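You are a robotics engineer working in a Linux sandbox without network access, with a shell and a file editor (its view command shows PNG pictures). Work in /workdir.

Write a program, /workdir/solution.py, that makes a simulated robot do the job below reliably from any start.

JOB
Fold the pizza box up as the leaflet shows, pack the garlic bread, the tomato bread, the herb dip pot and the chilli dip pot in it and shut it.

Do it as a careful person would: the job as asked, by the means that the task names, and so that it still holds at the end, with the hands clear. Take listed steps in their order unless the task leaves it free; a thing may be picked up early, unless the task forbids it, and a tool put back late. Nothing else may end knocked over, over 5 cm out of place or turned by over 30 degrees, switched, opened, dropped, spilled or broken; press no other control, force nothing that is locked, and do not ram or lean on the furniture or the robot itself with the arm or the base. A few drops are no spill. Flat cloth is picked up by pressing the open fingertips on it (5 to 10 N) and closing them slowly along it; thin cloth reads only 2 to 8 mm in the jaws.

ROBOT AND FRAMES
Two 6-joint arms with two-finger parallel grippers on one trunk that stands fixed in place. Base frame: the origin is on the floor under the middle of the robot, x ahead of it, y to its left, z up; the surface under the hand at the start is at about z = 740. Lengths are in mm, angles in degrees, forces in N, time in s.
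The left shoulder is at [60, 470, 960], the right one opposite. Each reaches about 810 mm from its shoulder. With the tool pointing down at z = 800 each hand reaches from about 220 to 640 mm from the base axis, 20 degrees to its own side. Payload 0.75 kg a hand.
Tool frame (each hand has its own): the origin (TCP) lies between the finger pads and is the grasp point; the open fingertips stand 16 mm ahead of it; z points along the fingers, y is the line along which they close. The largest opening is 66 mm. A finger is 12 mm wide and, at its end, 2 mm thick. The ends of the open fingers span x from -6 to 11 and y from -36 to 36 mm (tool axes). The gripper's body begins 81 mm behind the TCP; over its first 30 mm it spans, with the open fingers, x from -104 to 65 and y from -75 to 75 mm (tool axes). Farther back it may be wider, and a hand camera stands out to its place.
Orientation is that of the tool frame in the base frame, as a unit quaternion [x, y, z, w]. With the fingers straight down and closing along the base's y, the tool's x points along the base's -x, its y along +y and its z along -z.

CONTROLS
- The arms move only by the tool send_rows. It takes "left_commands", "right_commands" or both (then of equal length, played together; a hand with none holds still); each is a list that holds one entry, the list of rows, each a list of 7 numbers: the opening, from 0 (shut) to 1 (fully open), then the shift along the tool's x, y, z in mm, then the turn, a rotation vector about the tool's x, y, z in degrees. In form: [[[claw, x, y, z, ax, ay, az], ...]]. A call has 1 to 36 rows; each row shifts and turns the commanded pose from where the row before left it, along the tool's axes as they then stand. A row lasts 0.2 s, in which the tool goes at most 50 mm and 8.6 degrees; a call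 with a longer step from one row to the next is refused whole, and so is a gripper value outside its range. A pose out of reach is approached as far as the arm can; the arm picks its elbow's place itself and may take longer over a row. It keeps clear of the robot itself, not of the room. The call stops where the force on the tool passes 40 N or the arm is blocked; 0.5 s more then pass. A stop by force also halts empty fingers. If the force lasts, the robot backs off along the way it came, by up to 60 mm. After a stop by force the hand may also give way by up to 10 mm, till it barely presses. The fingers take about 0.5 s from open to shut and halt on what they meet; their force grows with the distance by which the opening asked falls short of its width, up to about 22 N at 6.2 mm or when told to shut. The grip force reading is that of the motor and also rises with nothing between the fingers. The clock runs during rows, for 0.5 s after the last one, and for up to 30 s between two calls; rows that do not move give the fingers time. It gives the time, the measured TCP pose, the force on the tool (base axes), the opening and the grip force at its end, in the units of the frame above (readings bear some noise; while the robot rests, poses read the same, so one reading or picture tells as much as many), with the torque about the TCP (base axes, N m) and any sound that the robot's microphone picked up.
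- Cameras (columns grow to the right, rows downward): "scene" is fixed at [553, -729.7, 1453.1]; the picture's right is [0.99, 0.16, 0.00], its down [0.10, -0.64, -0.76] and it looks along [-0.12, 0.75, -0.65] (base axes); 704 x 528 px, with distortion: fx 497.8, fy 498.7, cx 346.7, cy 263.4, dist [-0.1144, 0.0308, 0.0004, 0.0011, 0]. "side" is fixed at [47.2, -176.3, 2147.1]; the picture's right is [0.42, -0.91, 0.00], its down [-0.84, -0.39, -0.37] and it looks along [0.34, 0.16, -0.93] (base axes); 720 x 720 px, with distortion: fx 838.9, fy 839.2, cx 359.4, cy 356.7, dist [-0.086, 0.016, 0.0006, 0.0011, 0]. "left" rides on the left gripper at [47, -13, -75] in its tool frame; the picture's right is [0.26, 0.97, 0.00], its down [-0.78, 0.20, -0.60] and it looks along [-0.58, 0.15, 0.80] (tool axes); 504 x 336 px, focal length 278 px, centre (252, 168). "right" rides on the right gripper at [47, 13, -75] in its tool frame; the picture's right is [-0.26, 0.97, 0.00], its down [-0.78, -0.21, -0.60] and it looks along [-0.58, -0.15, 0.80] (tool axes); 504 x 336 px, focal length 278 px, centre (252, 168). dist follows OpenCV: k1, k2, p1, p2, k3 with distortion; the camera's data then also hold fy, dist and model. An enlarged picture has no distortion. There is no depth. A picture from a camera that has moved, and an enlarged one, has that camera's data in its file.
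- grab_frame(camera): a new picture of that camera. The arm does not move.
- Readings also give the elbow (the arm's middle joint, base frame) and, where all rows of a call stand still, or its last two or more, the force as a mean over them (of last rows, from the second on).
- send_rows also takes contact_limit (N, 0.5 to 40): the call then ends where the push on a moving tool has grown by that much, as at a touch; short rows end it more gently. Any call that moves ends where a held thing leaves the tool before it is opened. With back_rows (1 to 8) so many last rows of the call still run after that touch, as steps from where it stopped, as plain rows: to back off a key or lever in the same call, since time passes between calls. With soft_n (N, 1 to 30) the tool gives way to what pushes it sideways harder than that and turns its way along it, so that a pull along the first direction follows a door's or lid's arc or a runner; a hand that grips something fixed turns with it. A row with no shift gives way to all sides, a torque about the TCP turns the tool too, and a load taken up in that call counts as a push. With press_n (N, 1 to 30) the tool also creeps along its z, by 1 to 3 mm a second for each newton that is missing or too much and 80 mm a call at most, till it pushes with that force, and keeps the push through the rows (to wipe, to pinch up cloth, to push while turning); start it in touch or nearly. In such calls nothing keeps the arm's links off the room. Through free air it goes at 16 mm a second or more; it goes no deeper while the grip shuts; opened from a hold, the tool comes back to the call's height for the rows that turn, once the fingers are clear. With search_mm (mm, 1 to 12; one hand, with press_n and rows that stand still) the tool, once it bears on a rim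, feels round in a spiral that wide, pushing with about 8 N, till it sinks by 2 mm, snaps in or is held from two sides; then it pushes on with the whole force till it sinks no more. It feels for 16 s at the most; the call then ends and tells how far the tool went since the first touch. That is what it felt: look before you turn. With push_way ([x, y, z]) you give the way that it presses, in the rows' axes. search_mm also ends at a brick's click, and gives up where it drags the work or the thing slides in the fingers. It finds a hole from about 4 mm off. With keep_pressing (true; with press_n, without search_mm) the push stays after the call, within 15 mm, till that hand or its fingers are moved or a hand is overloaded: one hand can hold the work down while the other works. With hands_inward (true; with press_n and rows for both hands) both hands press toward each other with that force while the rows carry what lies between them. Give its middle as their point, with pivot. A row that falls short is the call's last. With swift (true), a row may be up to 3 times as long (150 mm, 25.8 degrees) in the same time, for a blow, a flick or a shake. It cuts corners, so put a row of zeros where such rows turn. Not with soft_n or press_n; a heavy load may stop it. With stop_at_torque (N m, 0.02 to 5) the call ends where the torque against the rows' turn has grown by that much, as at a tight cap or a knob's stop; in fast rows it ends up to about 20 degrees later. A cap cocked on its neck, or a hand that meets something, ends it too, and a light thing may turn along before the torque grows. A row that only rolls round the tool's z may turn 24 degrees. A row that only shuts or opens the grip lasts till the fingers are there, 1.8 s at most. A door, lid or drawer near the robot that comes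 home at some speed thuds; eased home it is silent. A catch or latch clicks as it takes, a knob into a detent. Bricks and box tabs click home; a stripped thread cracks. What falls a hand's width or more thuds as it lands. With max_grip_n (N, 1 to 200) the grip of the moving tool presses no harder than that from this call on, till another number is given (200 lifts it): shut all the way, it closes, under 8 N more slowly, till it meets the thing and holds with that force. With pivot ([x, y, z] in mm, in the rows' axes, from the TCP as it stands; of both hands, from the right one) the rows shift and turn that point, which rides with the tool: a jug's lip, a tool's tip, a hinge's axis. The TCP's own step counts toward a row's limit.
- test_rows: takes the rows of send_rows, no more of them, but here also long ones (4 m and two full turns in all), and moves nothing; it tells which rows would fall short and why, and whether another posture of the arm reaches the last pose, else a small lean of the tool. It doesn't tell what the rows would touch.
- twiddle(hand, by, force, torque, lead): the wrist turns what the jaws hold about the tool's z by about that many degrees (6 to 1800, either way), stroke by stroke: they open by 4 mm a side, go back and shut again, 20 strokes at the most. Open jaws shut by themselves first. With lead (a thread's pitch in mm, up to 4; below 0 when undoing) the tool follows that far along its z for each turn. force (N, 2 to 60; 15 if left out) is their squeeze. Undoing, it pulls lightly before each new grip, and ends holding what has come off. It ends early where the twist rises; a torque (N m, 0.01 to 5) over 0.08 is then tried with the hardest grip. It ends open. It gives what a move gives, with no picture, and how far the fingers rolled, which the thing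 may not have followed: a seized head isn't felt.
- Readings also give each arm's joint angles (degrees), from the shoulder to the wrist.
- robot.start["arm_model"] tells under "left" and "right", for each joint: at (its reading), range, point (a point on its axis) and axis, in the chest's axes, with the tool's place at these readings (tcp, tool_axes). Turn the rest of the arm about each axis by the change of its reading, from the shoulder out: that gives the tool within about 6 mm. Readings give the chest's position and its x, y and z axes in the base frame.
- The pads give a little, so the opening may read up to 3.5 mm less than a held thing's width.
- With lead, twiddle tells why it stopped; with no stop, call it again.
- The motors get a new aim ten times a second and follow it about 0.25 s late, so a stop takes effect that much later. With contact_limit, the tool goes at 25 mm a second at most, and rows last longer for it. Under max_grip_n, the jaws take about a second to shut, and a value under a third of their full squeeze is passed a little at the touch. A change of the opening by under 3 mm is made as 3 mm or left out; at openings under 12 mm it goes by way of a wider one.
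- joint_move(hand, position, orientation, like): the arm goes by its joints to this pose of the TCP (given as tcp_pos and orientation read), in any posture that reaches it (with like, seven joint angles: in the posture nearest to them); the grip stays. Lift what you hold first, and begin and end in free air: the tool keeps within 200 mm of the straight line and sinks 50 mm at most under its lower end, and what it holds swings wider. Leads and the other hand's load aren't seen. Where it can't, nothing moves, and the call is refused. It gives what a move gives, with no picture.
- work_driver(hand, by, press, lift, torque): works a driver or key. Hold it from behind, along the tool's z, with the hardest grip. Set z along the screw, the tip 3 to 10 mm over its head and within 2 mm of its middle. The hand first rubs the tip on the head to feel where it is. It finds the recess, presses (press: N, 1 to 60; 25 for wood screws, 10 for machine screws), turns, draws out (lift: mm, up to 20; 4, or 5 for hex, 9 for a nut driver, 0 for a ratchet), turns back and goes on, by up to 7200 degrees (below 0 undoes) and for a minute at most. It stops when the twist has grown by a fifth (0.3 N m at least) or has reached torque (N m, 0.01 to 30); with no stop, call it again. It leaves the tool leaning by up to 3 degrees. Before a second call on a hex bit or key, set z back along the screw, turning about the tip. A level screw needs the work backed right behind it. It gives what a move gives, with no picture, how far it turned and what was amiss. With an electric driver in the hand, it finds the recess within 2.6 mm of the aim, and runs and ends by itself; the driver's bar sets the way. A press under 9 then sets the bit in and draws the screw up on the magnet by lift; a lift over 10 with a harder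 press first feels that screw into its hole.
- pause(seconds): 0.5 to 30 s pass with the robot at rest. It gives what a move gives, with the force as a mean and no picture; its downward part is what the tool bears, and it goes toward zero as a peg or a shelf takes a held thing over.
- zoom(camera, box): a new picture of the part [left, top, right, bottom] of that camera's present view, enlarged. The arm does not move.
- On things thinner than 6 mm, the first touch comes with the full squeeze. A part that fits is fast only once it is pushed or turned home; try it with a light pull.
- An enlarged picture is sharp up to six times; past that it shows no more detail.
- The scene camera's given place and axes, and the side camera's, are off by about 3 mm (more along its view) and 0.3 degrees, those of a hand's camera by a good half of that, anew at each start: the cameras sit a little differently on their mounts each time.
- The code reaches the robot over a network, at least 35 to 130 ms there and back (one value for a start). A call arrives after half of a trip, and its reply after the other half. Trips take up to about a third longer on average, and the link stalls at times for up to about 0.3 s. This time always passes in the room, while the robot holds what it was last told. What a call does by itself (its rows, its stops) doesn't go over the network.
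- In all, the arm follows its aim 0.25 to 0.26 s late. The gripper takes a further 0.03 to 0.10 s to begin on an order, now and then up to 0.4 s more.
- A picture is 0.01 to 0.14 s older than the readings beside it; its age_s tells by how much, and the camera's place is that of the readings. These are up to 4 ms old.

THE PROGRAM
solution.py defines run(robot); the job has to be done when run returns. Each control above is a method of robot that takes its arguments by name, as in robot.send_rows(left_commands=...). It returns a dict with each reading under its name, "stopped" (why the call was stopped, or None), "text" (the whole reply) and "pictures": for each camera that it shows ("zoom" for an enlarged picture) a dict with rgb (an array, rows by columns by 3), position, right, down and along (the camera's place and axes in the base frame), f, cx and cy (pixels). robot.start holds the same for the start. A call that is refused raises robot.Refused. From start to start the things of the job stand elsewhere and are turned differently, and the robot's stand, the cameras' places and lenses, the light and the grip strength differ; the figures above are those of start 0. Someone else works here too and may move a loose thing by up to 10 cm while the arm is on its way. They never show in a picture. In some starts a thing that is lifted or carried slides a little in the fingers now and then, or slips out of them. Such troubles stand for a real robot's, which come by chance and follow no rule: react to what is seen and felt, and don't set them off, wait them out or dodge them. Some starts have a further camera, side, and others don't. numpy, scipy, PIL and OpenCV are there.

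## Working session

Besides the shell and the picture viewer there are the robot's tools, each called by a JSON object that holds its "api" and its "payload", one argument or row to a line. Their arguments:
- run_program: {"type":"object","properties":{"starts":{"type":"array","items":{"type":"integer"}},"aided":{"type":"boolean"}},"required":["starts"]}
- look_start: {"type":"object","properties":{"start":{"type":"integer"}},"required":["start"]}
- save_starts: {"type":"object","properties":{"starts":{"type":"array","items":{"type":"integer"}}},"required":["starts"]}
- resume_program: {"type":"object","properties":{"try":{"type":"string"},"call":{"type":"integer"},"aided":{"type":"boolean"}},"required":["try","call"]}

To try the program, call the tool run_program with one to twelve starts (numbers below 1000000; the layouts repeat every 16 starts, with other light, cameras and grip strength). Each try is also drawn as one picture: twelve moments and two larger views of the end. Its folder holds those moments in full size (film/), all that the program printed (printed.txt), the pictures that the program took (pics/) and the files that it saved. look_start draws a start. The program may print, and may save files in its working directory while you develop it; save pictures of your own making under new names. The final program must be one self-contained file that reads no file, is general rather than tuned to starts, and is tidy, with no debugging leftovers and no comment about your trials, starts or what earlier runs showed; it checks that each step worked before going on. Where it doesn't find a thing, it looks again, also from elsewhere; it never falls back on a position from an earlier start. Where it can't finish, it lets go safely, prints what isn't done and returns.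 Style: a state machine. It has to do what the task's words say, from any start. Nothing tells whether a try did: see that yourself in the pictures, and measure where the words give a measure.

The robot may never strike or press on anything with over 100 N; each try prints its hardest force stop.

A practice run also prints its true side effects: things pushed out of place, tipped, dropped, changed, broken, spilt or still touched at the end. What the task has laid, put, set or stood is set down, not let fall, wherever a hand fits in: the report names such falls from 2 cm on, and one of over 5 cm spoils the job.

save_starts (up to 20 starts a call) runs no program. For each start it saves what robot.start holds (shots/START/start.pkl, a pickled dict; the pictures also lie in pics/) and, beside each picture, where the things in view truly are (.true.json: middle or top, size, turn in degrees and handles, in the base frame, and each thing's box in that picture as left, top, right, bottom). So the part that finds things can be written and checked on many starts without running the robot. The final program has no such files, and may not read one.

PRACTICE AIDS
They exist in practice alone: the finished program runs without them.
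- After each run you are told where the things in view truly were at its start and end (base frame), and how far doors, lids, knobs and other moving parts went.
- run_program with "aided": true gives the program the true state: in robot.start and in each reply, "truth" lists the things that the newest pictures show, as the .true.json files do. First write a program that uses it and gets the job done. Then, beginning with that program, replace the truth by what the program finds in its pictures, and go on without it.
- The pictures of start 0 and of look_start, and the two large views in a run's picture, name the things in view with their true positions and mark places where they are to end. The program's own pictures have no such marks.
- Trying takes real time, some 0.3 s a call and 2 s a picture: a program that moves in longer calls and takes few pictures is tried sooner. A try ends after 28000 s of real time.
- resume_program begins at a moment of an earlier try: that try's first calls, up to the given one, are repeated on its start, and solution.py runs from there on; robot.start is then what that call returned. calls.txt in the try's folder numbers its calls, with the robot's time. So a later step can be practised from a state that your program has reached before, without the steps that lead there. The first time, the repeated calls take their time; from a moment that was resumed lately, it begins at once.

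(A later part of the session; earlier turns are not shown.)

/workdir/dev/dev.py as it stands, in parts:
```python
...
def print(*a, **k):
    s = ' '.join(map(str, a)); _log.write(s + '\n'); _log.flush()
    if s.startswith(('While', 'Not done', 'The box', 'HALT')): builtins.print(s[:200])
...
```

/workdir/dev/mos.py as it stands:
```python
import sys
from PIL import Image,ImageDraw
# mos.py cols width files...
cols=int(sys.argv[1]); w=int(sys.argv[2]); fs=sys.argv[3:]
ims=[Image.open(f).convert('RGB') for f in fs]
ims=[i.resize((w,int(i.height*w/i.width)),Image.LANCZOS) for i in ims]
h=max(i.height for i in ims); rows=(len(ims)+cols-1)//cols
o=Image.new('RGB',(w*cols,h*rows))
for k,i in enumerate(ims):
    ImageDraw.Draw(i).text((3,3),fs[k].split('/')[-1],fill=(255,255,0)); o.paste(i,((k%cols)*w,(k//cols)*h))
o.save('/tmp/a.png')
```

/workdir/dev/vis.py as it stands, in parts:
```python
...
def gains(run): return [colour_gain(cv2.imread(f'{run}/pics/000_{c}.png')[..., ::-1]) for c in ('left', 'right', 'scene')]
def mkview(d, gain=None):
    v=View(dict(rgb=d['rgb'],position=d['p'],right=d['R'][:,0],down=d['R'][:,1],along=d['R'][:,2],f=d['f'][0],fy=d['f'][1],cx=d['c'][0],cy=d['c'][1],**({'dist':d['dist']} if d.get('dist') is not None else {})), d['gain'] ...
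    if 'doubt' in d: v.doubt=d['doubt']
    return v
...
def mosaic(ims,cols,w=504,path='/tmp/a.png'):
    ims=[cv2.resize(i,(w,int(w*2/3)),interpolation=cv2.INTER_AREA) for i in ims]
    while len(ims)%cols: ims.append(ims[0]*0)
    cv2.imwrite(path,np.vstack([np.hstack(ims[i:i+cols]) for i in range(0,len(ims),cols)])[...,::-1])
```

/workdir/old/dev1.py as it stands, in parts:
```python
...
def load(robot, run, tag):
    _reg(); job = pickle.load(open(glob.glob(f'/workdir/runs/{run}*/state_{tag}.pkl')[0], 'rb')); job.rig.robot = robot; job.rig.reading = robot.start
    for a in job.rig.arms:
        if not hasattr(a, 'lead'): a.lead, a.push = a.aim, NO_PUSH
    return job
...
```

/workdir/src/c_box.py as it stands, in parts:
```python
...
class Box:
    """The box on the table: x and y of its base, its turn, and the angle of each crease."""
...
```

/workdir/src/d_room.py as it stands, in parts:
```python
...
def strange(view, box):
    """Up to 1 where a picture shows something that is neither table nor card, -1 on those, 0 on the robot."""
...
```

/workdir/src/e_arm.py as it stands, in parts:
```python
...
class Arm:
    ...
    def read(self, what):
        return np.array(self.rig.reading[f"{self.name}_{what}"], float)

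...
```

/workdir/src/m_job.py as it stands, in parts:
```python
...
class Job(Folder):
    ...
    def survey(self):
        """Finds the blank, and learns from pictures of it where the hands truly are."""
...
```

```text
truly, at the start (base frame, mm): pizza box middle [445.0, 60.0, 741.0], turned 147.0 degrees; garlic bread middle [399.0, 368.0, 750.0], turned -75.0 degrees; pizza box inside top [444.0, 59.0, 743.0], turned 147.0 degrees; tomato bread middle [520.0, 385.0, 750.0], turned -117.0 degrees; herb dip pot middle [445.0, -292.0, 751.0], turned -77.0 degrees; chilli dip pot middle [638.0, -287.0, 751.0], turned -108.0 degrees; pizza box back wall middle [379.0, -41.0, 741.0], turned to -0.0 degrees (shut 90.0, open 0.0); pizza box lid middle [316.0, -138.0, 741.0], turned to 0.0 degrees (shut 90.0, open 0.0); pizza box right front ear middle [415.0, 226.0, 741.0], turned to -0.0 degrees (shut 90.0, open 0.0); pizza box right side middle [348.0, 123.0, 741.0], turned to 0.0 degrees (shut 90.0, open 0.0); pizza box right lid wing middle [226.0, -83.0, 741.0], turned to 0.0 degrees (shut 90.0, open 0.0); pizza box right back ear middle [283.0, 22.0, 741.0], turned to 0.0 degrees (shut 90.0, open 0.0); pizza box left lid wing middle [403.0, -198.0, 741.0], turned to 0.0 degrees (shut 90.0, open 0.0); pizza box left back ear middle [476.0, -104.0, 741.0], turned to 0.0 degrees (shut 90.0, open 0.0); pizza box front wall middle [511.0, 161.0, 741.0], turned to -0.0 degrees (shut 90.0, open 0.0); pizza box lid flap middle [255.0, -231.0, 741.0], turned to 0.0 degrees (shut 90.0, open 0.0)
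truly, at the end (base frame, mm): pizza box middle [422.0, 167.0, 741.0], turned -178.0 degrees; garlic bread middle [453.0, 200.0, 753.0], turned 2.0 degrees; pizza box inside top [422.0, 166.0, 743.0], turned -178.0 degrees; tomato bread middle [384.0, 187.0, 753.0], turned -177.0 degrees; chilli dip pot middle [390.0, 115.0, 754.0], turned -15.0 degrees; pump barrel middle [355.0, -492.0, 794.0], turned -90.0 degrees; pump barrel middle [355.0, -382.0, 794.0], turned -90.0 degrees; pump plunger middle [355.0, -438.0, 811.0], turned -90.0 degrees; pump plunger middle [355.0, -548.0, 811.0], turned -90.0 degrees; pizza box wall top middle [419.0, 261.0, 790.0], turned to 83.3 degrees (shut 90.0, open 0.0); pizza box front wall middle [419.0, 264.0, 766.0], turned to 89.4 degrees (shut 90.0, open 0.0); pizza box inner wall middle [419.0, 257.0, 767.0], turned to 95.8 degrees (shut 90.0, open 0.0); pizza box lid flap middle [420.0, 252.0, 765.0], turned to 85.7 degrees (shut 90.0, open 0.0); sauce jar middle [520.0, -545.0, 780.0], turned -93.0 degrees; pump lid middle [511.0, -416.0, 768.0], turned -86.0 degrees; pizza box left front ear middle [482.0, 262.0, 766.0], turned to 89.6 degrees (shut 90.0, open 0.0)
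truly, parts that move: pizza box back wall turns from 90 (shut) to 0 (open) degrees: -0 at the start, -1.4 to 90.6 on the way, 87.5 at the end; pizza box lid turns from 90 (shut) to 0 (open) degrees: 0 at the start, -13.5 to 94 on the way, 94 at the end; pizza box right front ear turns from 90 (shut) to 0 (open) degrees: -0 at the start, -44.5 to 152.3 on the way, 89.6 at the end; pizza box right side turns from 90 (shut) to 0 (open) degrees: 0 at the start, 0 to 150.7 on the way, 89.5 at the end; pizza box right lid wing turns from 90 (shut) to 0 (open) degrees: 0 at the start, 0 to 166.7 on the way, 87.8 at the end; pizza box right back ear turns from 90 (shut) to 0 (open) degrees: 0 at the start, -44.4 to 152.4 on the way, 89.7 at the end; pizza box left lid wing turns from 90 (shut) to 0 (open) degrees: 0 at the start, 0 to 172 on the way, 102.1 at the end; pizza box left back ear turns from 90 (shut) to 0 (open) degrees: 0 at the start, -25.3 to 148.1 on the way, 89.4 at the end
While the last check: the box does not look as expected
The box is folded, packed and shut.

start 238: the program ran to its end; ended at 1750 s after 788 calls; force stops 0; side effects: none; picture: runs/136_start238/film.png
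truly, at the start (base frame, mm): pizza box middle [455.0, 100.0, 741.0], turned 163.0 degrees; garlic bread middle [469.0, 411.0, 750.0], turned -103.0 degrees; pizza box inside top [454.0, 99.0, 743.0], turned 163.0 degrees; tomato bread middle [616.0, 493.0, 750.0], turned -100.0 degrees; herb dip pot middle [501.0, -279.0, 751.0], turned -78.0 degrees; chilli dip pot middle [679.0, -256.0, 751.0], turned -104.0 degrees; pizza box lid middle [386.0, -126.0, 741.0], turned to 0.0 degrees (shut 90.0, open 0.0); pizza box right front ear middle [380.0, 251.0, 741.0], turned to -0.0 degrees (shut 90.0, open 0.0); pizza box right lid wing middle [283.0, -98.0, 741.0], turned to 0.0 degrees (shut 90.0, open 0.0); pizza box right side middle [344.0, 134.0, 741.0], turned to 0.0 degrees (shut 90.0, open 0.0); pizza box lid flap middle [353.0, -232.0, 741.0], turned to 0.0 degrees (shut 90.0, open 0.0); pizza box back wall middle [419.0, -15.0, 741.0], turned to -0.0 degrees (shut 90.0, open 0.0); pizza box front wall middle [490.0, 216.0, 741.0], turned to -0.0 degrees (shut 90.0, open 0.0); pizza box right back ear middle [309.0, 19.0, 741.0], turned to 0.0 degrees (shut 90.0, open 0.0); pizza box wall top middle [498.0, 242.0, 741.0], turned to -0.0 degrees (shut 90.0, open 0.0); pizza box left lid wing middle [486.0, -160.0, 741.0], turned to 0.0 degrees (shut 90.0, open 0.0)
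truly, at the end (base frame, mm): pizza box middle [378.0, 202.0, 741.0], turned -179.0 degrees; pizza box inside top [378.0, 201.0, 743.0], turned -179.0 degrees; tomato bread middle [341.0, 232.0, 753.0], turned 2.0 degrees; herb dip pot middle [415.0, 152.0, 754.0], turned -167.0 degrees; chilli dip pot middle [345.0, 144.0, 754.0], turned -42.0 degrees; pump barrel middle [405.0, -492.0, 794.0], turned -90.0 degrees; pump barrel middle [405.0, -382.0, 794.0], turned -90.0 degrees; pump plunger middle [405.0, -438.0, 811.0], turned -90.0 degrees; pump plunger middle [405.0, -548.0, 811.0], turned -90.0 degrees; pizza box wall top middle [375.0, 296.0, 790.0], turned to 84.2 degrees (shut 90.0, open 0.0); pizza box right front ear middle [313.0, 294.0, 766.0], turned to 89.6 degrees (shut 90.0, open 0.0); pizza box front wall middle [375.0, 299.0, 766.0], turned to 89.4 degrees (shut 90.0, open 0.0); pizza box inner wall middle [375.0, 292.0, 767.0], turned to 94.9 degrees (shut 90.0, open 0.0); pizza box lid flap middle [375.0, 288.0, 765.0], turned to 86.5 degrees (shut 90.0, open 0.0); pizza box left front ear middle [438.0, 297.0, 766.0], turned to 89.6 degrees (shut 90.0, open 0.0); pizza box lid middle [378.0, 196.0, 787.0], turned to 93.4 degrees (shut 90.0, open 0.0)
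truly, parts that move: pizza box lid turns from 90 (shut) to 0 (open) degrees: 0 at the start, -14.2 to 93.4 on the way, 93.4 at the end; pizza box right front ear turns from 90 (shut) to 0 (open) degrees: -0 at the start, -41.7 to 152.6 on the way, 89.6 at the end; pizza box right lid wing turns from 90 (shut) to 0 (open) degrees: 0 at the start, 0 to 170.8 on the way, 91.1 at the end; pizza box right side turns from 90 (shut) to 0 (open) degrees: 0 at the start, 0 to 150 on the way, 89.4 at the end; pizza box lid flap turns from 90 (shut) to 0 (open) degrees: 0 at the start, -25 to 126 on the way, 86.5 at the end; pizza box back wall turns from 90 (shut) to 0 (open) degrees: -0 at the start, -0.8 to 90.6 on the way, 88 at the end; pizza box front wall turns from 90 (shut) to 0 (open) degrees: -0 at the start, -0.1 to 90.5 on the way, 89.4 at the end; pizza box right back ear turns from 90 (shut) to 0 (open) degrees: 0 at the start, -41.6 to 153.4 on the way, 89.4 at the end
The box is folded, packed and shut.

start 239: the program ran to its end; ended at 1628 s after 724 calls; force stops 1, the hardest at 40 N; side effects: none; picture: runs/136_start239/film.png
truly, at the start (base frame, mm): pizza box middle [447.0, 134.0, 741.0], turned -176.0 degrees; garlic bread middle [465.0, 433.0, 750.0], turned -69.0 degrees; pizza box inside top [448.0, 132.0, 743.0], turned -176.0 degrees; tomato bread middle [642.0, 459.0, 750.0], turned -116.0 degrees; herb dip pot middle [453.0, -312.0, 751.0], turned -82.0 degrees; chilli dip pot middle [661.0, -163.0, 751.0], turned -134.0 degrees; pizza box right lid wing middle [357.0, -112.0, 741.0], turned to 0.0 degrees (shut 90.0, open 0.0); pizza box right back ear middle [340.0, 6.0, 741.0], turned to 0.0 degrees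 (shut 90.0, open 0.0); pizza box inner wall middle [436.0, 308.0, 741.0], turned to 0.0 degrees (shut 90.0, open 0.0); pizza box wall top middle [438.0, 281.0, 741.0], turned to -0.0 degrees (shut 90.0, open 0.0); pizza box front wall middle [440.0, 254.0, 741.0], turned to -0.0 degrees (shut 90.0, open 0.0); pizza box lid middle [463.0, -102.0, 741.0], turned to 0.0 degrees (shut 90.0, open 0.0); pizza box right front ear middle [324.0, 248.0, 741.0], turned to -0.0 degrees (shut 90.0, open 0.0); pizza box back wall middle [455.0, 13.0, 741.0], turned to -0.0 degrees (shut 90.0, open 0.0); pizza box left front ear middle [555.0, 263.0, 741.0], turned to -0.0 degrees (shut 90.0, open 0.0); pizza box lid flap middle [470.0, -213.0, 741.0], turned to 0.0 degrees (shut 90.0, open 0.0)
truly, at the end (base frame, mm): pizza box middle [424.0, 144.0, 741.0], turned -178.0 degrees; garlic bread middle [456.0, 172.0, 753.0], turned 3.0 degrees; pizza box inside top [424.0, 142.0, 743.0], turned -178.0 degrees; tomato bread middle [383.0, 167.0, 753.0], turned -178.0 degrees; herb dip pot middle [461.0, 92.0, 754.0], turned 128.0 degrees; chilli dip pot middle [392.0, 89.0, 754.0], turned -73.0 degrees; pump barrel middle [355.0, -492.0, 794.0], turned -90.0 degrees; pump barrel middle [355.0, -382.0, 794.0], turned -90.0 degrees; pump plunger middle [355.0, -438.0, 811.0], turned -90.0 degrees; pump plunger middle [355.0, -548.0, 811.0], turned -90.0 degrees; pizza box wall top middle [421.0, 237.0, 790.0], turned to 84.3 degrees (shut 90.0, open 0.0); pizza box right front ear middle [359.0, 235.0, 766.0], turned to 89.6 degrees (shut 90.0, open 0.0); sauce jar middle [520.0, -545.0, 780.0], turned -93.0 degrees; pizza box front wall middle [421.0, 241.0, 766.0], turned to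 89.4 degrees (shut 90.0, open 0.0); pump lid middle [511.0, -416.0, 768.0], turned -86.0 degrees; pizza box inner wall middle [421.0, 234.0, 767.0], turned to 94.8 degrees (shut 90.0, open 0.0)
truly, parts that move: pizza box right lid wing turns from 90 (shut) to 0 (open) degrees: 0 at the start, 0 to 172 on the way, 95.4 at the end; pizza box right back ear turns from 90 (shut) to 0 (open) degrees: 0 at the start, -37.4 to 155.6 on the way, 90.5 at the end; pizza box inner wall turns from 90 (shut) to 0 (open) degrees: 0 at the start, -1.3 to 105.2 on the way, 94.8 at the end; pizza box wall top turns from 90 (shut) to 0 (open) degrees: -0 at the start, -0.1 to 97.2 on the way, 84.3 at the end; pizza box front wall turns from 90 (shut) to 0 (open) degrees: -0 at the start, -0.2 to 90.5 on the way, 89.4 at the end; pizza box lid turns from 90 (shut) to 0 (open) degrees: 0 at the start, -13.8 to 93.4 on the way, 93.4 at the end; pizza box right front ear turns from 90 (shut) to 0 (open) degrees: -0 at the start, -37.4 to 151.3 on the way, 89.6 at the end; pizza box back wall turns from 90 (shut) to 0 (open) degrees: -0 at the start, -0.9 to 90.6 on the way, 87.6 at the end
While raising the front wall: stopped in row 1 (right hand): the force on the tool passed its limit at 40 N (the readings are from after the stop); the commanded pose is now the measured one
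The box is folded, packed and shut.

start 240: the program ran to its end; ended at 1791 s after 828 calls; force stops 2, the hardest at 40 N; side effects: none; picture: runs/136_start240/film.png
truly, at the start (base frame, mm): pizza box middle [421.0, 93.0, 741.0], turned 170.0 degrees; garlic bread middle [545.0, 350.0, 750.0], turned -57.0 degrees; pizza box inside top [421.0, 91.0, 743.0], turned 170.0 degrees; tomato bread middle [670.0, 433.0, 750.0], turned -63.0 degrees; herb dip pot middle [491.0, -306.0, 751.0], turned -114.0 degrees; chilli dip pot middle [623.0, -308.0, 751.0], turned -76.0 degrees; pizza box lid middle [382.0, -140.0, 741.0], turned to 0.0 degrees (shut 90.0, open 0.0); pizza box right lid wing middle [277.0, -126.0, 741.0], turned to 0.0 degrees (shut 90.0, open 0.0); pizza box wall top middle [446.0, 239.0, 741.0], turned to -0.0 degrees (shut 90.0, open 0.0); pizza box inner wall middle [450.0, 265.0, 741.0], turned to 0.0 degrees (shut 90.0, open 0.0); pizza box right front ear middle [328.0, 233.0, 741.0], turned to -0.0 degrees (shut 90.0, open 0.0); pizza box front wall middle [441.0, 212.0, 741.0], turned to -0.0 degrees (shut 90.0, open 0.0); pizza box back wall middle [401.0, -26.0, 741.0], turned to -0.0 degrees (shut 90.0, open 0.0); pizza box right back ear middle [287.0, -7.0, 741.0], turned to 0.0 degrees (shut 90.0, open 0.0); pizza box lid flap middle [364.0, -250.0, 741.0], turned to 0.0 degrees (shut 90.0, open 0.0); pizza box left lid wing middle [486.0, -161.0, 741.0], turned to 0.0 degrees (shut 90.0, open 0.0)
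truly, at the end (base frame, mm): pizza box middle [376.0, 235.0, 741.0], turned -179.0 degrees; garlic bread middle [409.0, 259.0, 753.0], turned -179.0 degrees; pizza box inside top [376.0, 233.0, 743.0], turned -179.0 degrees; tomato bread middle [339.0, 257.0, 753.0], turned 1.0 degrees; herb dip pot middle [410.0, 180.0, 754.0], turned -173.0 degrees; chilli dip pot middle [343.0, 181.0, 754.0], turned -14.0 degrees; pump barrel middle [405.0, -492.0, 794.0], turned -90.0 degrees; pump barrel middle [405.0, -382.0, 794.0], turned -90.0 degrees; pump plunger middle [405.0, -438.0, 811.0], turned -90.0 degrees; pizza box wall top middle [375.0, 328.0, 790.0], turned to 83.7 degrees (shut 90.0, open 0.0); pump plunger middle [405.0, -548.0, 811.0], turned -90.0 degrees; pizza box right front ear middle [313.0, 327.0, 766.0], turned to 89.6 degrees (shut 90.0, open 0.0); pizza box front wall middle [375.0, 332.0, 766.0], turned to 89.4 degrees (shut 90.0, open 0.0); pizza box inner wall middle [375.0, 324.0, 767.0], turned to 95.4 degrees (shut 90.0, open 0.0); pizza box lid flap middle [375.0, 320.0, 765.0], turned to 86.3 degrees (shut 90.0, open 0.0); pizza box left front ear middle [438.0, 329.0, 766.0], turned to 89.6 degrees (shut 90.0, open 0.0)
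truly, parts that move: pizza box lid turns from 90 (shut) to 0 (open) degrees: 0 at the start, -13 to 93.6 on the way, 93.6 at the end; pizza box right lid wing turns from 90 (shut) to 0 (open) degrees: 0 at the start, 0 to 168.6 on the way, 87.8 at the end; pizza box wall top turns from 90 (shut) to 0 (open) degrees: -0 at the start, -0.1 to 97.4 on the way, 83.7 at the end; pizza box inner wall turns from 90 (shut) to 0 (open) degrees: 0 at the start, -0.5 to 108.2 on the way, 95.4 at the end; pizza box right front ear turns from 90 (shut) to 0 (open) degrees: -0 at the start, -45.8 to 151 on the way, 89.6 at the end; pizza box front wall turns from 90 (shut) to 0 (open) degrees: -0 at the start, -0.2 to 90.5 on the way, 89.4 at the end; pizza box back wall turns from 90 (shut) to 0 (open) degrees: -0 at the start, -1.2 to 90.6 on the way, 87.9 at the end; pizza box right back ear turns from 90 (shut) to 0 (open) degrees: 0 at the start, -45.8 to 156.1 on the way, 89.4 at the end
While raising the side walls: stopped in row 1 (left hand): the force on the tool passed its limit at 40 N (the readings are from after the stop); the commanded pose is now the measured one
While raising back wall and lid: stopped in row 6 (left hand): the force on the tool passed its limit at 40 N (the readings are from after the stop); the commanded pose is now the measured one
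The box is folded, packed and shut.

start 241: the program ran to its end; ended at 1673 s after 779 calls; force stops 0; side effects: none; picture: runs/136_start241/film.png
truly, at the start (base frame, mm): pizza box middle [366.0, 99.0, 741.0], turned 173.0 degrees; garlic bread middle [299.0, 477.0, 750.0], turned -86.0 degrees; pizza box inside top [366.0, 98.0, 743.0], turned 173.0 degrees; tomato bread middle [551.0, 505.0, 750.0], turned -66.0 degrees; herb dip pot middle [448.0, -315.0, 751.0], turned -81.0 degrees; chilli dip pot middle [648.0, -183.0, 751.0], turned -80.0 degrees; pizza box back wall middle [351.0, -20.0, 741.0], turned to -0.0 degrees (shut 90.0, open 0.0); pizza box lid middle [337.0, -135.0, 741.0], turned to 0.0 degrees (shut 90.0, open 0.0); pizza box right lid wing middle [232.0, -125.0, 741.0], turned to 0.0 degrees (shut 90.0, open 0.0); pizza box right back ear middle [237.0, -6.0, 741.0], turned to 0.0 degrees (shut 90.0, open 0.0); pizza box left lid wing middle [442.0, -151.0, 741.0], turned to 0.0 degrees (shut 90.0, open 0.0); pizza box left back ear middle [466.0, -34.0, 741.0], turned to 0.0 degrees (shut 90.0, open 0.0); pizza box lid flap middle [324.0, -245.0, 741.0], turned to 0.0 degrees (shut 90.0, open 0.0); pizza box right side middle [251.0, 113.0, 741.0], turned to 0.0 degrees (shut 90.0, open 0.0); pizza box left side middle [481.0, 85.0, 741.0], turned to 0.0 degrees (shut 90.0, open 0.0); pizza box wall top middle [384.0, 247.0, 741.0], turned to -0.0 degrees (shut 90.0, open 0.0)
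truly, at the end (base frame, mm): pizza box middle [426.0, 139.0, 741.0], turned -178.0 degrees; garlic bread middle [462.0, 168.0, 753.0], turned 3.0 degrees; pizza box inside top [426.0, 137.0, 743.0], turned -178.0 degrees; tomato bread middle [389.0, 164.0, 753.0], turned 2.0 degrees; herb dip pot middle [463.0, 93.0, 754.0], turned 131.0 degrees; chilli dip pot middle [391.0, 81.0, 754.0], turned -14.0 degrees; pump barrel middle [355.0, -492.0, 794.0], turned -90.0 degrees; pump plunger middle [355.0, -438.0, 811.0], turned -90.0 degrees; pump barrel middle [355.0, -382.0, 794.0], turned -90.0 degrees; pump plunger middle [355.0, -548.0, 811.0], turned -90.0 degrees; pizza box wall top middle [423.0, 232.0, 790.0], turned to 87.8 degrees (shut 90.0, open 0.0); pizza box right front ear middle [361.0, 230.0, 766.0], turned to 89.6 degrees (shut 90.0, open 0.0); sauce jar middle [520.0, -545.0, 780.0], turned -93.0 degrees; pump lid middle [511.0, -416.0, 768.0], turned -86.0 degrees; pizza box front wall middle [423.0, 235.0, 766.0], turned to 89.4 degrees (shut 90.0, open 0.0); pizza box inner wall middle [423.0, 228.0, 766.0], turned to 91.4 degrees (shut 90.0, open 0.0)
truly, parts that move: pizza box back wall turns from 90 (shut) to 0 (open) degrees: -0 at the start, -1.2 to 90.6 on the way, 88.5 at the end; pizza box lid turns from 90 (shut) to 0 (open) degrees: 0 at the start, -9.5 to 93.5 on the way, 93.5 at the end; pizza box right lid wing turns from 90 (shut) to 0 (open) degrees: 0 at the start, 0 to 167 on the way, 88.8 at the end; pizza box right back ear turns from 90 (shut) to 0 (open) degrees: 0 at the start, -39.4 to 152.9 on the way, 89.5 at the end; pizza box left lid wing turns from 90 (shut) to 0 (open) degrees: 0 at the start, 0 to 172 on the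 way, 102 at the end; pizza box left back ear turns from 90 (shut) to 0 (open) degrees: 0 at the start, -25.3 to 150.9 on the way, 89.5 at the end; pizza box lid flap turns from 90 (shut) to 0 (open) degrees: 0 at the start, -24.3 to 124.8 on the way, 86.4 at the end; pizza box right side turns from 90 (shut) to 0 (open) degrees: 0 at the start, 0 to 149.5 on the way, 89.5 at the end
The box is folded, packed and shut.

start 242: the program ran to its end; ended at 1651 s after 748 calls; force stops 1, the hardest at 40 N; side effects: none; picture: runs/136_start242/film.png
truly, at the start (base frame, mm): pizza box middle [411.0, 154.0, 741.0], turned 159.0 degrees; garlic bread middle [466.0, 466.0, 750.0], turned -105.0 degrees; pizza box inside top [410.0, 153.0, 743.0], turned 159.0 degrees; tomato bread middle [671.0, 419.0, 750.0], turned -102.0 degrees; herb dip pot middle [401.0, -296.0, 751.0], turned -76.0 degrees; chilli dip pot middle [588.0, -284.0, 751.0], turned -108.0 degrees; pizza box right front ear middle [346.0, 309.0, 741.0], turned to -0.0 degrees (shut 90.0, open 0.0); pizza box lid middle [328.0, -67.0, 741.0], turned to 0.0 degrees (shut 90.0, open 0.0); pizza box right lid wing middle [228.0, -33.0, 741.0], turned to 0.0 degrees (shut 90.0, open 0.0); pizza box front wall middle [453.0, 267.0, 741.0], turned to -0.0 degrees (shut 90.0, open 0.0); pizza box wall top middle [463.0, 293.0, 741.0], turned to 0.0 degrees (shut 90.0, open 0.0); pizza box right side middle [303.0, 195.0, 741.0], turned to 0.0 degrees (shut 90.0, open 0.0); pizza box inner wall middle [472.0, 318.0, 741.0], turned to 0.0 degrees (shut 90.0, open 0.0); pizza box back wall middle [369.0, 41.0, 741.0], turned to -0.0 degrees (shut 90.0, open 0.0); pizza box right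 back ear middle [261.0, 82.0, 741.0], turned to 0.0 degrees (shut 90.0, open 0.0); pizza box lid flap middle [289.0, -171.0, 741.0], turned to 0.0 degrees (shut 90.0, open 0.0)
truly, at the end (base frame, mm): pizza box middle [421.0, 138.0, 741.0], turned -179.0 degrees; garlic bread middle [455.0, 163.0, 753.0], turned 180.0 degrees; pizza box inside top [421.0, 136.0, 743.0], turned -179.0 degrees; tomato bread middle [382.0, 163.0, 753.0], turned 2.0 degrees; herb dip pot middle [455.0, 83.0, 754.0], turned -135.0 degrees; chilli dip pot middle [384.0, 81.0, 754.0], turned -104.0 degrees; pump barrel middle [355.0, -492.0, 794.0], turned -90.0 degrees; pump plunger middle [355.0, -438.0, 811.0], turned -90.0 degrees; pump barrel middle [355.0, -382.0, 794.0], turned -90.0 degrees; pump plunger middle [355.0, -548.0, 811.0], turned -90.0 degrees; pizza box wall top middle [419.0, 232.0, 790.0], turned to 83.8 degrees (shut 90.0, open 0.0); pizza box right front ear middle [357.0, 231.0, 766.0], turned to 89.6 degrees (shut 90.0, open 0.0); pizza box front wall middle [419.0, 235.0, 766.0], turned to 89.4 degrees (shut 90.0, open 0.0); sauce jar middle [520.0, -545.0, 780.0], turned -93.0 degrees; pump lid middle [511.0, -416.0, 768.0], turned -86.0 degrees; pizza box inner wall middle [420.0, 228.0, 767.0], turned to 95.3 degrees (shut 90.0, open 0.0)
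truly, parts that move: pizza box right front ear turns from 90 (shut) to 0 (open) degrees: -0 at the start, -45.6 to 151.1 on the way, 89.6 at the end; pizza box lid turns from 90 (shut) to 0 (open) degrees: 0 at the start, -10.4 to 93.5 on the way, 93.5 at the end; pizza box right lid wing turns from 90 (shut) to 0 (open) degrees: 0 at the start, 0 to 172 on the way, 94.3 at the end; pizza box front wall turns from 90 (shut) to 0 (open) degrees: -0 at the start, -0.2 to 90.5 on the way, 89.4 at the end; pizza box wall top turns from 90 (shut) to 0 (open) degrees: 0 at the start, -0.1 to 97.3 on the way, 83.8 at the end; pizza box right side turns from 90 (shut) to 0 (open) degrees: 0 at the start, 0 to 151 on the way, 89.5 at the end; pizza box inner wall turns from 90 (shut) to 0 (open) degrees: 0 at the start, -2.7 to 106.1 on the way, 95.3 at the end; pizza box back wall turns from 90 (shut) to 0 (open) degrees: -0 at the start, -0.8 to 90.6 on the way, 88.6 at the end
While raising back wall and lid: stopped in row 6 (left hand): the force on the tool passed its limit at 40 N (the readings are from after the stop); the commanded pose is now the measured one
The box is folded, packed and shut.

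start 243: the program ran to its end; ended at 1653 s after 752 calls; force stops 0; side effects: none; picture: runs/136_start243/film.png
truly, at the start (base frame, mm): pizza box middle [485.0, 182.0, 741.0], turned -176.0 degrees; garlic bread middle [350.0, 481.0, 750.0], turned -114.0 degrees; pizza box inside top [486.0, 181.0, 743.0], turned -176.0 degrees; tomato bread middle [637.0, 473.0, 750.0], turned -93.0 degrees; herb dip pot middle [395.0, -296.0, 751.0], turned -83.0 degrees; chilli dip pot middle [642.0, -185.0, 751.0], turned -112.0 degrees; pizza box right lid wing middle [396.0, -64.0, 741.0], turned to 0.0 degrees (shut 90.0, open 0.0); pizza box right front ear middle [362.0, 296.0, 741.0], turned to -0.0 degrees (shut 90.0, open 0.0); pizza box right back ear middle [378.0, 54.0, 741.0], turned to 0.0 degrees (shut 90.0, open 0.0); pizza box right side middle [370.0, 174.0, 741.0], turned to 0.0 degrees (shut 90.0, open 0.0); pizza box lid middle [502.0, -54.0, 741.0], turned to 0.0 degrees (shut 90.0, open 0.0); pizza box front wall middle [477.0, 303.0, 741.0], turned to -0.0 degrees (shut 90.0, open 0.0); pizza box wall top middle [475.0, 330.0, 741.0], turned to -0.0 degrees (shut 90.0, open 0.0); pizza box inner wall middle [473.0, 357.0, 741.0], turned to 0.0 degrees (shut 90.0, open 0.0); pizza box back wall middle [494.0, 62.0, 741.0], turned to -0.0 degrees (shut 90.0, open 0.0); pizza box lid flap middle [509.0, -164.0, 741.0], turned to 0.0 degrees (shut 90.0, open 0.0)
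truly, at the end (base frame, mm): pizza box middle [375.0, 226.0, 741.0], turned -179.0 degrees; garlic bread middle [409.0, 255.0, 753.0], turned -179.0 degrees; pizza box inside top [375.0, 224.0, 743.0], turned -179.0 degrees; tomato bread middle [338.0, 255.0, 753.0], turned 0.0 degrees; herb dip pot middle [411.0, 176.0, 754.0], turned 159.0 degrees; chilli dip pot middle [344.0, 176.0, 754.0], turned -51.0 degrees; pump barrel middle [405.0, -492.0, 794.0], turned -90.0 degrees; pump plunger middle [405.0, -438.0, 811.0], turned -90.0 degrees; pump barrel middle [405.0, -382.0, 794.0], turned -90.0 degrees; pizza box wall top middle [373.0, 319.0, 790.0], turned to 87.2 degrees (shut 90.0, open 0.0); pump plunger middle [405.0, -548.0, 811.0], turned -90.0 degrees; pizza box right front ear middle [311.0, 318.0, 766.0], turned to 89.6 degrees (shut 90.0, open 0.0); pizza box front wall middle [373.0, 323.0, 766.0], turned to 89.4 degrees (shut 90.0, open 0.0); pizza box inner wall middle [373.0, 315.0, 766.0], turned to 91.9 degrees (shut 90.0, open 0.0); pizza box lid flap middle [374.0, 311.0, 763.0], turned to 86.8 degrees (shut 90.0, open 0.0); pizza box left front ear middle [436.0, 320.0, 766.0], turned to 89.6 degrees (shut 90.0, open 0.0)
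truly, parts that move: pizza box right lid wing turns from 90 (shut) to 0 (open) degrees: 0 at the start, 0 to 170 on the way, 91.5 at the end; pizza box right front ear turns from 90 (shut) to 0 (open) degrees: -0 at the start, -44.6 to 151.5 on the way, 89.6 at the end; pizza box right back ear turns from 90 (shut) to 0 (open) degrees: 0 at the start, -44.6 to 149.7 on the way, 89.5 at the end; pizza box right side turns from 90 (shut) to 0 (open) degrees: 0 at the start, 0 to 150.8 on the way, 89.5 at the end; pizza box lid turns from 90 (shut) to 0 (open) degrees: 0 at the start, -13.6 to 93.2 on the way, 93.2 at the end; pizza box front wall turns from 90 (shut) to 0 (open) degrees: -0 at the start, -0.2 to 90.5 on the way, 89.4 at the end; pizza box wall top turns from 90 (shut) to 0 (open) degrees: -0 at the start, -0 to 97.2 on the way, 87.2 at the end; pizza box inner wall turns from 90 (shut) to 0 (open) degrees: 0 at the start, 0 to 104.4 on the way, 91.9 at the end
The box is folded, packed and shut.

start 244: the program ran to its end; ended at 268 s after 109 calls; force stops 0; side effects: none; picture: runs/136_start244/film.png
truly, at the start (base frame, mm): pizza box middle [422.0, 91.0, 741.0], turned 175.0 degrees; garlic bread middle [334.0, 348.0, 750.0], turned -77.0 degrees; pizza box inside top [422.0, 89.0, 743.0], turned 175.0 degrees; tomato bread middle [469.0, 378.0, 750.0], turned -99.0 degrees; herb dip pot middle [525.0, -312.0, 751.0], turned -84.0 degrees; chilli dip pot middle [648.0, -255.0, 751.0], turned -120.0 degrees; pizza box right side middle [307.0, 101.0, 741.0], turned to 0.0 degrees (shut 90.0, open 0.0); pizza box right front ear middle [317.0, 223.0, 741.0], turned to -0.0 degrees (shut 90.0, open 0.0); pizza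 box right lid wing middle [296.0, -139.0, 741.0], turned to 0.0 degrees (shut 90.0, open 0.0); pizza box lid middle [402.0, -145.0, 741.0], turned to 0.0 degrees (shut 90.0, open 0.0); pizza box front wall middle [432.0, 211.0, 741.0], turned to -0.0 degrees (shut 90.0, open 0.0); pizza box right back ear middle [297.0, -19.0, 741.0], turned to 0.0 degrees (shut 90.0, open 0.0); pizza box wall top middle [435.0, 238.0, 741.0], turned to -0.0 degrees (shut 90.0, open 0.0); pizza box back wall middle [412.0, -30.0, 741.0], turned to -0.0 degrees (shut 90.0, open 0.0); pizza box inner wall middle [437.0, 265.0, 741.0], turned to 0.0 degrees (shut 90.0, open 0.0); pizza box lid flap middle [392.0, -255.0, 741.0], turned to 0.0 degrees (shut 90.0, open 0.0)
truly, at the end (base frame, mm): pizza box middle [422.0, 91.0, 741.0], turned 175.0 degrees; garlic bread middle [334.0, 348.0, 750.0], turned -77.0 degrees; pizza box inside top [422.0, 89.0, 743.0], turned 175.0 degrees; tomato bread middle [469.0, 378.0, 750.0], turned -99.0 degrees; herb dip pot middle [525.0, -312.0, 751.0], turned -84.0 degrees; chilli dip pot middle [648.0, -255.0, 751.0], turned -120.0 degrees; pump barrel middle [405.0, -382.0, 794.0], turned -90.0 degrees; pump plunger middle [405.0, -438.0, 811.0], turned -90.0 degrees; pump barrel middle [405.0, -492.0, 794.0], turned -90.0 degrees; pump plunger middle [405.0, -548.0, 811.0], turned -90.0 degrees; pizza box lid flap middle [392.0, -255.0, 741.0], turned to 0.0 degrees (shut 90.0, open 0.0); pizza box inner wall middle [437.0, 265.0, 741.0], turned to 0.0 degrees (shut 90.0, open 0.0); pizza box right front ear middle [317.0, 223.0, 741.0], turned to -0.0 degrees (shut 90.0, open 0.0); pizza box wall top middle [435.0, 238.0, 741.0], turned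 to -0.0 degrees (shut 90.0, open 0.0); sauce jar middle [570.0, -545.0, 780.0], turned -93.0 degrees; pump lid middle [561.0, -416.0, 768.0], turned -86.0 degrees
truly, parts that move: pizza box right side turns from 90 (shut) to 0 (open) degrees: 0 at the start, 0 to 0 on the way, 0 at the end; pizza box right front ear turns from 90 (shut) to 0 (open) degrees: -0 at the start, -0 to -0 on the way, -0 at the end; pizza box right lid wing turns from 90 (shut) to 0 (open) degrees: 0 at the start, 0 to 0 on the way, 0 at the end; pizza box lid turns from 90 (shut) to 0 (open) degrees: 0 at the start, 0 to 0 on the way, 0 at the end; pizza box front wall turns from 90 (shut) to 0 (open) degrees: -0 at the start, -0 to -0 on the way, -0 at the end; pizza box right back ear turns from 90 (shut) to 0 (open) degrees: 0 at the start, 0 to 0 on the way, 0 at the end; pizza box wall top turns from 90 (shut) to 0 (open) degrees: -0 at the start, -0 to -0 on the way, -0 at the end; pizza box back wall turns from 90 (shut) to 0 (open) degrees: -0 at the start, -0 to -0 on the way, -0 at the end
While finding the breads and pots: not all breads and pots are to be seen
While finding the breads and pots: not all breads and pots are to be seen
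While finding the breads and pots: not all breads and pots are to be seen
Not done: finding the breads and pots, raising the side walls, folding the ears in, raising the front wall, locking the inner wall, raising back wall and lid, folding wings and flap, lifting the lid o

start 245: the program ran to its end; ended at 1611 s after 727 calls; force stops 0; side effects: none; picture: runs/136_start245/film.png
truly, at the start (base frame, mm): pizza box middle [481.0, 116.0, 741.0], turned -179.0 degrees; garlic bread middle [457.0, 434.0, 750.0], turned -86.0 degrees; pizza box inside top [481.0, 114.0, 743.0], turned -179.0 degrees; tomato bread middle [592.0, 399.0, 750.0], turned -94.0 degrees; herb dip pot middle [540.0, -309.0, 751.0], turned -72.0 degrees; chilli dip pot middle [693.0, -250.0, 751.0], turned -72.0 degrees; pizza box inner wall middle [478.0, 291.0, 741.0], turned to 0.0 degrees (shut 90.0, open 0.0); pizza box wall top middle [478.0, 264.0, 741.0], turned to -0.0 degrees (shut 90.0, open 0.0); pizza box right front ear middle [363.0, 236.0, 741.0], turned to -0.0 degrees (shut 90.0, open 0.0); pizza box front wall middle [479.0, 237.0, 741.0], turned to -0.0 degrees (shut 90.0, open 0.0); pizza box left front ear middle [594.0, 240.0, 741.0], turned to -0.0 degrees (shut 90.0, open 0.0); pizza box right lid wing middle [380.0, -126.0, 741.0], turned to 0.0 degrees (shut 90.0, open 0.0); pizza box right back ear middle [368.0, -7.0, 741.0], turned to 0.0 degrees (shut 90.0, open 0.0); pizza box right side middle [365.0, 114.0, 741.0], turned to 0.0 degrees (shut 90.0, open 0.0); pizza box lid middle [486.0, -120.0, 741.0], turned to 0.0 degrees (shut 90.0, open 0.0); pizza box left side middle [597.0, 118.0, 741.0], turned to 0.0 degrees (shut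 90.0, open 0.0)
truly, at the end (base frame, mm): pizza box middle [422.0, 215.0, 741.0], turned -179.0 degrees; garlic bread middle [457.0, 248.0, 753.0], turned 2.0 degrees; pizza box inside top [422.0, 213.0, 743.0], turned -179.0 degrees; tomato bread middle [386.0, 245.0, 753.0], turned 180.0 degrees; herb dip pot middle [461.0, 169.0, 754.0], turned -132.0 degrees; chilli dip pot middle [392.0, 160.0, 754.0], turned -14.0 degrees; pump barrel middle [455.0, -382.0, 794.0], turned -90.0 degrees; pump barrel middle [455.0, -492.0, 794.0], turned -90.0 degrees; pump plunger middle [455.0, -438.0, 811.0], turned -90.0 degrees; pizza box wall top middle [421.0, 309.0, 790.0], turned to 85.1 degrees (shut 90.0, open 0.0); pizza box right front ear middle [358.0, 307.0, 766.0], turned to 89.6 degrees (shut 90.0, open 0.0); pump plunger middle [455.0, -548.0, 811.0], turned -90.0 degrees; pizza box front wall middle [421.0, 312.0, 766.0], turned to 89.4 degrees (shut 90.0, open 0.0); pizza box inner wall middle [421.0, 305.0, 766.0], turned to 94.0 degrees (shut 90.0, open 0.0); pizza box lid flap middle [421.0, 300.0, 765.0], turned to 85.8 degrees (shut 90.0, open 0.0); pizza box left front ear middle [483.0, 310.0, 766.0], turned to 89.6 degrees (shut 90.0, open 0.0)
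truly, parts that move: pizza box inner wall turns from 90 (shut) to 0 (open) degrees: 0 at the start, -3.5 to 107.3 on the way, 94 at the end; pizza box wall top turns from 90 (shut) to 0 (open) degrees: -0 at the start, -0.1 to 97.3 on the way, 85.1 at the end; pizza box right front ear turns from 90 (shut) to 0 (open) degrees: -0 at the start, -41.3 to 152.2 on the way, 89.6 at the end; pizza box front wall turns from 90 (shut) to 0 (open) degrees: -0 at the start, -0.1 to 90.5 on the way, 89.4 at the end; pizza box left front ear turns from 90 (shut) to 0 (open) degrees: -0 at the start, -27.9 to 150.7 on the way, 89.6 at the end; pizza box right lid wing turns from 90 (shut) to 0 (open) degrees: 0 at the start, 0 to 163.9 on the way, 93.6 at the end; pizza box right back ear turns from 90 (shut) to 0 (open) degrees: 0 at the start, -41.2 to 154.1 on the way, 89.9 at the end; pizza box right side turns from 90 (shut) to 0 (open) degrees: 0 at the start, 0 to 149.9 on the way, 89.5 at the end
The box is folded, packed and shut.
```

```bash
cd /workdir; grep -v calib runs/136_start244/log.txt | cut -c1-170; cat dev/rethings.py | cut -c1-200; ls runs/136_start244/pics | tr '\n' ' ' | cut -c1-900
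```

```text
== survey @0 t=0 real=0
survey [417.5  79.9  -4.8] 0.9585798816568047 162 None
  look 46 l 0.84/198 [418.   79.6  -4.8] err  
== find_things @46 t=88 real=56
edge 255.0 garl 659,-271,149 s0.53; toma 464,368,167 s0.40; herb 522,-321,0 s0.80; chil 402,-384,0 s0.49;
While finding the breads and pots: not all breads and pots are to be seen
   at find_things
  look 67 * 0.92/577 [417.8  79.6  -4.8] err  
== find_things @67 t=146 real=125
edge 255.0 garl 546,-425,93 s0.47; toma 659,-268,159 s0.57; herb 522,-321,0 s0.84; chil 402,-386,0 s0.42;
While finding the breads and pots: not all breads and pots are to be seen
   at find_things
  look 88 * 0.92/578 [417.9  79.8  -4.8] err  
== find_things @88 t=207 real=209
edge 255.0 garl 405,-407,108 s0.31; toma 546,-424,90 s0.48; herb 522,-321,0 s0.78; chil 645,-263,0 s0.67;
While finding the breads and pots: not all breads and pots are to be seen
   at find_things
  look 109 * 0.93/583 [417.7  79.6  -4.8] err  
Not done: finding the breads and pots, raising the side walls, folding the ears in, raising the front wall, locking the inner wall, raising back wall and lid, folding win
import sys, os, re; exec(open('/workdir/dev/vis.py').read())
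exec(open('/workdir/src/d_room.py').read())
from multiprocessing import Pool
cv2.setNumThreads(1)
def one(f):
    views, st = pickle.load(open(f, 'rb')); G = gains(os.path.dirname(f)); cam = ([0]*8+[1]*8+[2]+[0]*3+[1]*3) if len(views) == 23 else None; views = [mkview(v, G[cam[i]] if cam else None) for i, v in
    found = search_things(views, box); r = Room(); r.things = {t.name: t for t in found}
    for v in views: r.carve(v, box)
    r.build()
    old = [l for l in open(os.path.dirname(f) + '/log.txt') if l.startswith('edge')][-1]
    o = np.array(re.findall(r'(-?\d+),(-?\d+),(-?\d+) s([\d.]+)', old), float)
    n = np.array([(t.x, t.y, t.yaw, t.score) for t in found])
    return f.split('/')[-2], np.abs(n - o)[:, :2].max(), o[:, 3].min(), n[:, 3].min(), old.split()[1], r.edge, int((r.distance < 0).sum())
if __name__ == '__main__':
    files = sorted(f for p in sys.argv[1:] for f in glob.glob(f'/workdir/runs/{p}/survey.pkl'))
    with Pool(2) as p:
        for r in p.imap(one, files): print('%s shift %.1f min score %.2f -> %.2f edge %s -> %s solid %d' % r)
000_left.json 000_left.png 000_right.json 000_right.png 000_scene.json 000_scene.png 000_side.json 000_side.png 004_scene.json 004_scene.png 006_left.json 006_left.png 010_right.json 010_right.png 015_left.json 015_left.png 017_left.json 017_left.png 020_left.json 020_left.png 022_left.json 022_left.png 025_left.json 025_left.png 027_left.json 027_left.png 030_left.json 030_left.png 032_left.json 032_left.png 037_right.json 037_right.png 039_right.json 039_right.png 042_right.json 042_right.png 044_right.json 044_right.png 047_right.json 047_right.png 049_right.json 049_right.png 052_right.json 052_right.png 054_right.json 054_right.png 059_left.json 059_left.png 062_left.json 062_left.png 064_left.json 064_left.png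 067_left.json 067_left.png 071_right.json 071_right.png 073_right.json 073_right.png 076_right.json 076_right.png 078_scene.json 078_scene.png 080_left.json 080_left.png 084_
```

```bash
cd /workdir; cat > /tmp/t.py <<'EOF'
exec(open('/workdir/dev/vis.py').read()); exec(open('/workdir/src/d_room.py').read())
views, st = pickle.load(open('/workdir/runs/136_start244/survey.pkl','rb')); box=Box(st)
print(len(views)); print(gains('/workdir/runs/136_start244'))
ims=[]
for i in (3,16,17,18):
    v=mkview(views[i]); m=strange(v,box)
    ims+= [v.rgb, np.clip(v.smooth,0,255).astype(np.uint8), np.repeat(((m+1)*127).astype(np.uint8)[...,None],3,2)]
mosaic(ims,3,420)
EOF
python3 /tmp/t.py
```

```text
35
[1, array([1., 1., 1.], dtype=float32), array([1., 1., 1.], dtype=float32)]
```

View /tmp/a.png

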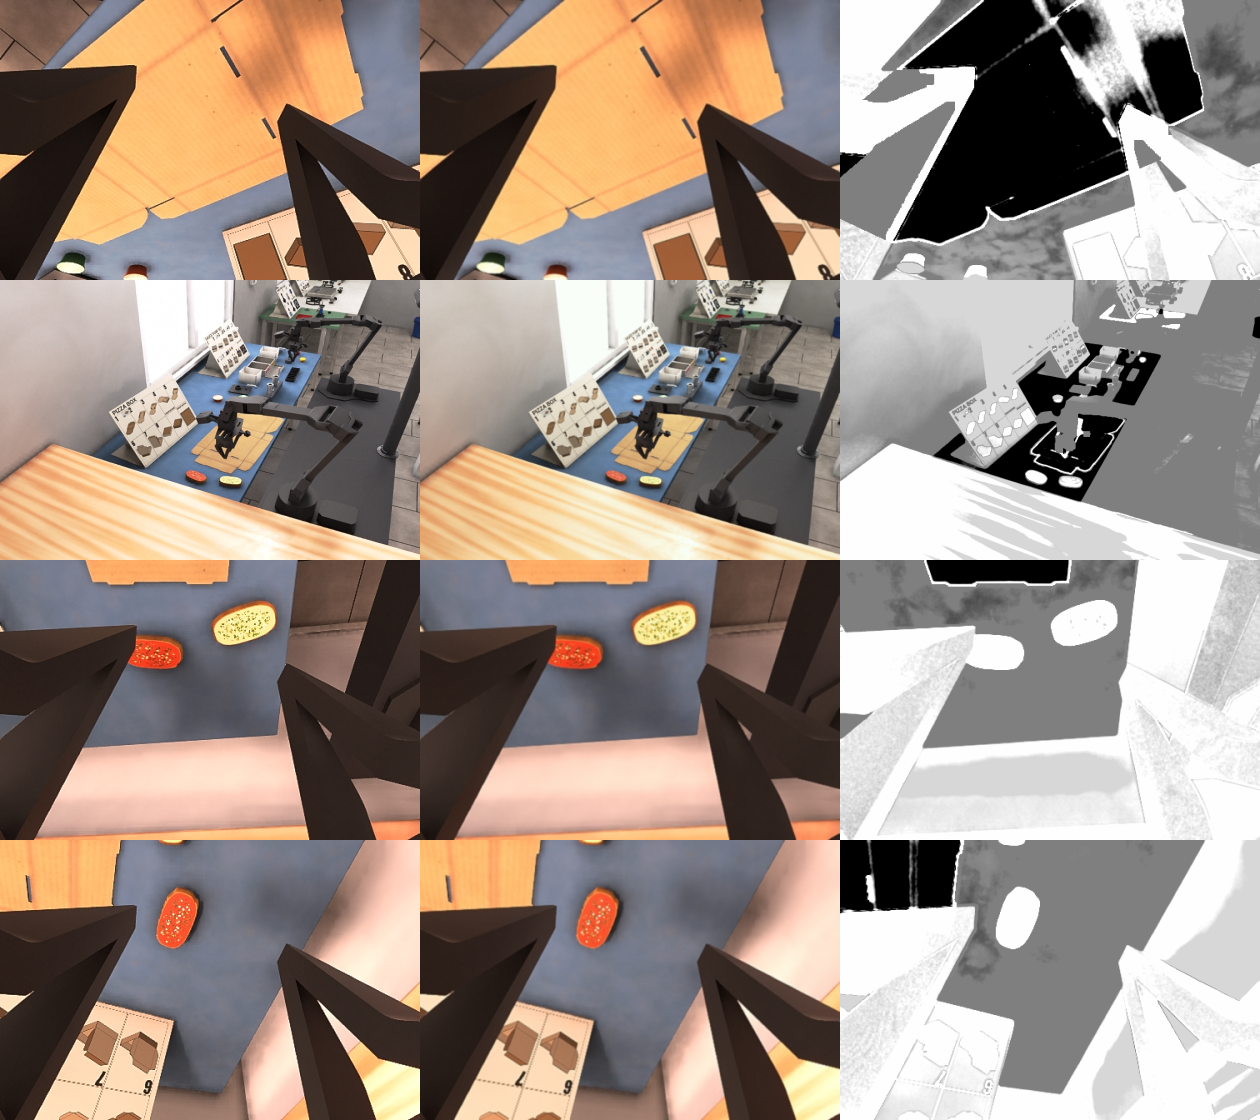

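```bash
cd /workdir; cat > dev/casts.py <<'EOF'
exec(open('/workdir/dev/vis.py').read())
import os,re
seen={}
for f in sorted(glob.glob('/workdir/runs/*/pics/000_left.png')):
    s=int(re.search(r'start(\d+)',f).group(1))
    if os.path.exists(os.path.dirname(f)+'/../log.txt') and 'resume' in open(os.path.dirname(f)+'/../log.txt').read(30): continue
    seen.setdefault(s,os.path.dirname(f))
print(len(seen)); pickle.dump(seen,open('/tmp/startdirs.pkl','wb'))
rows=[]
for s,d in seen.items():
    for c in ('left','right','scene'):
        if not os.path.exists(f'{d}/000_{c}.png'): continue
        rgb=cv2.imread(f'{d}/000_{c}.png')[...,::-1]
        some = cv2.blur(np.asarray(rgb, np.float32), (3, 3)).reshape(-1, 3) + 1
        chroma = np.log(some[:, ::2] / some[:, 1:2])
        blue = (chroma[:, 1] > np.maximum(chroma[:, 0] + 0.18, 0)) & (some[:, 2] > 80) & (some[:, 2] < 250)
        rows.append((s,c,blue.mean(),np.median(chroma[blue],0) if blue.any() else np.zeros(2)))
for c in ('left','right','scene'):
    R=sorted([r for r in rows if r[1]==c],key=lambda r:r[2])
    print(c,'least blue share',[(r[0],round(r[2],3)) for r in R[:6]],'median',R[len(R)//2][2].round(2))
    a=np.array([r[3] for r in R]); np.set_printoptions(precision=2); print('  chroma pct',np.percentile(a,[0,5,50,95,100],axis=0).T)
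EOF
python3 dev/casts.py; python3 dev/mos.py 3 420 runs/136_start244/pics/000_{left,right,scene}.png runs/136_start243/pics/000_{left,right,scene}.png runs/129_start204/pics/000_{left,right,scene}.png; ls shots | wc -l
```

```text
98
left least blue share [(244, np.float64(0.019)), (223, np.float64(0.155)), (226, np.float64(0.169)), (206, np.float64(0.17)), (174, np.float64(0.181)), (228, np.float64(0.182))] median 0.25
  chroma pct [[-0.37 -0.28 -0.23 -0.16 -0.05]
 [ 0.1   0.16  0.21  0.29  0.34]]
right least blue share [(208, np.float64(0.2)), (219, np.float64(0.201)), (176, np.float64(0.202)), (203, np.float64(0.203)), (187, np.float64(0.208)), (167, np.float64(0.209))] median 0.27
  chroma pct [[-0.37 -0.31 -0.25 -0.19 -0.15]
 [ 0.14  0.16  0.22  0.29  0.32]]
scene least blue share [(233, np.float64(0.024)), (231, np.float64(0.03)), (244, np.float64(0.057)), (179, np.float64(0.064)), (167, np.float64(0.069)), (196, np.float64(0.083))] median 0.16
  chroma pct [[-0.3  -0.29 -0.23 -0.16 -0.13]
 [ 0.11  0.15  0.21  0.27  0.3 ]]
32
```

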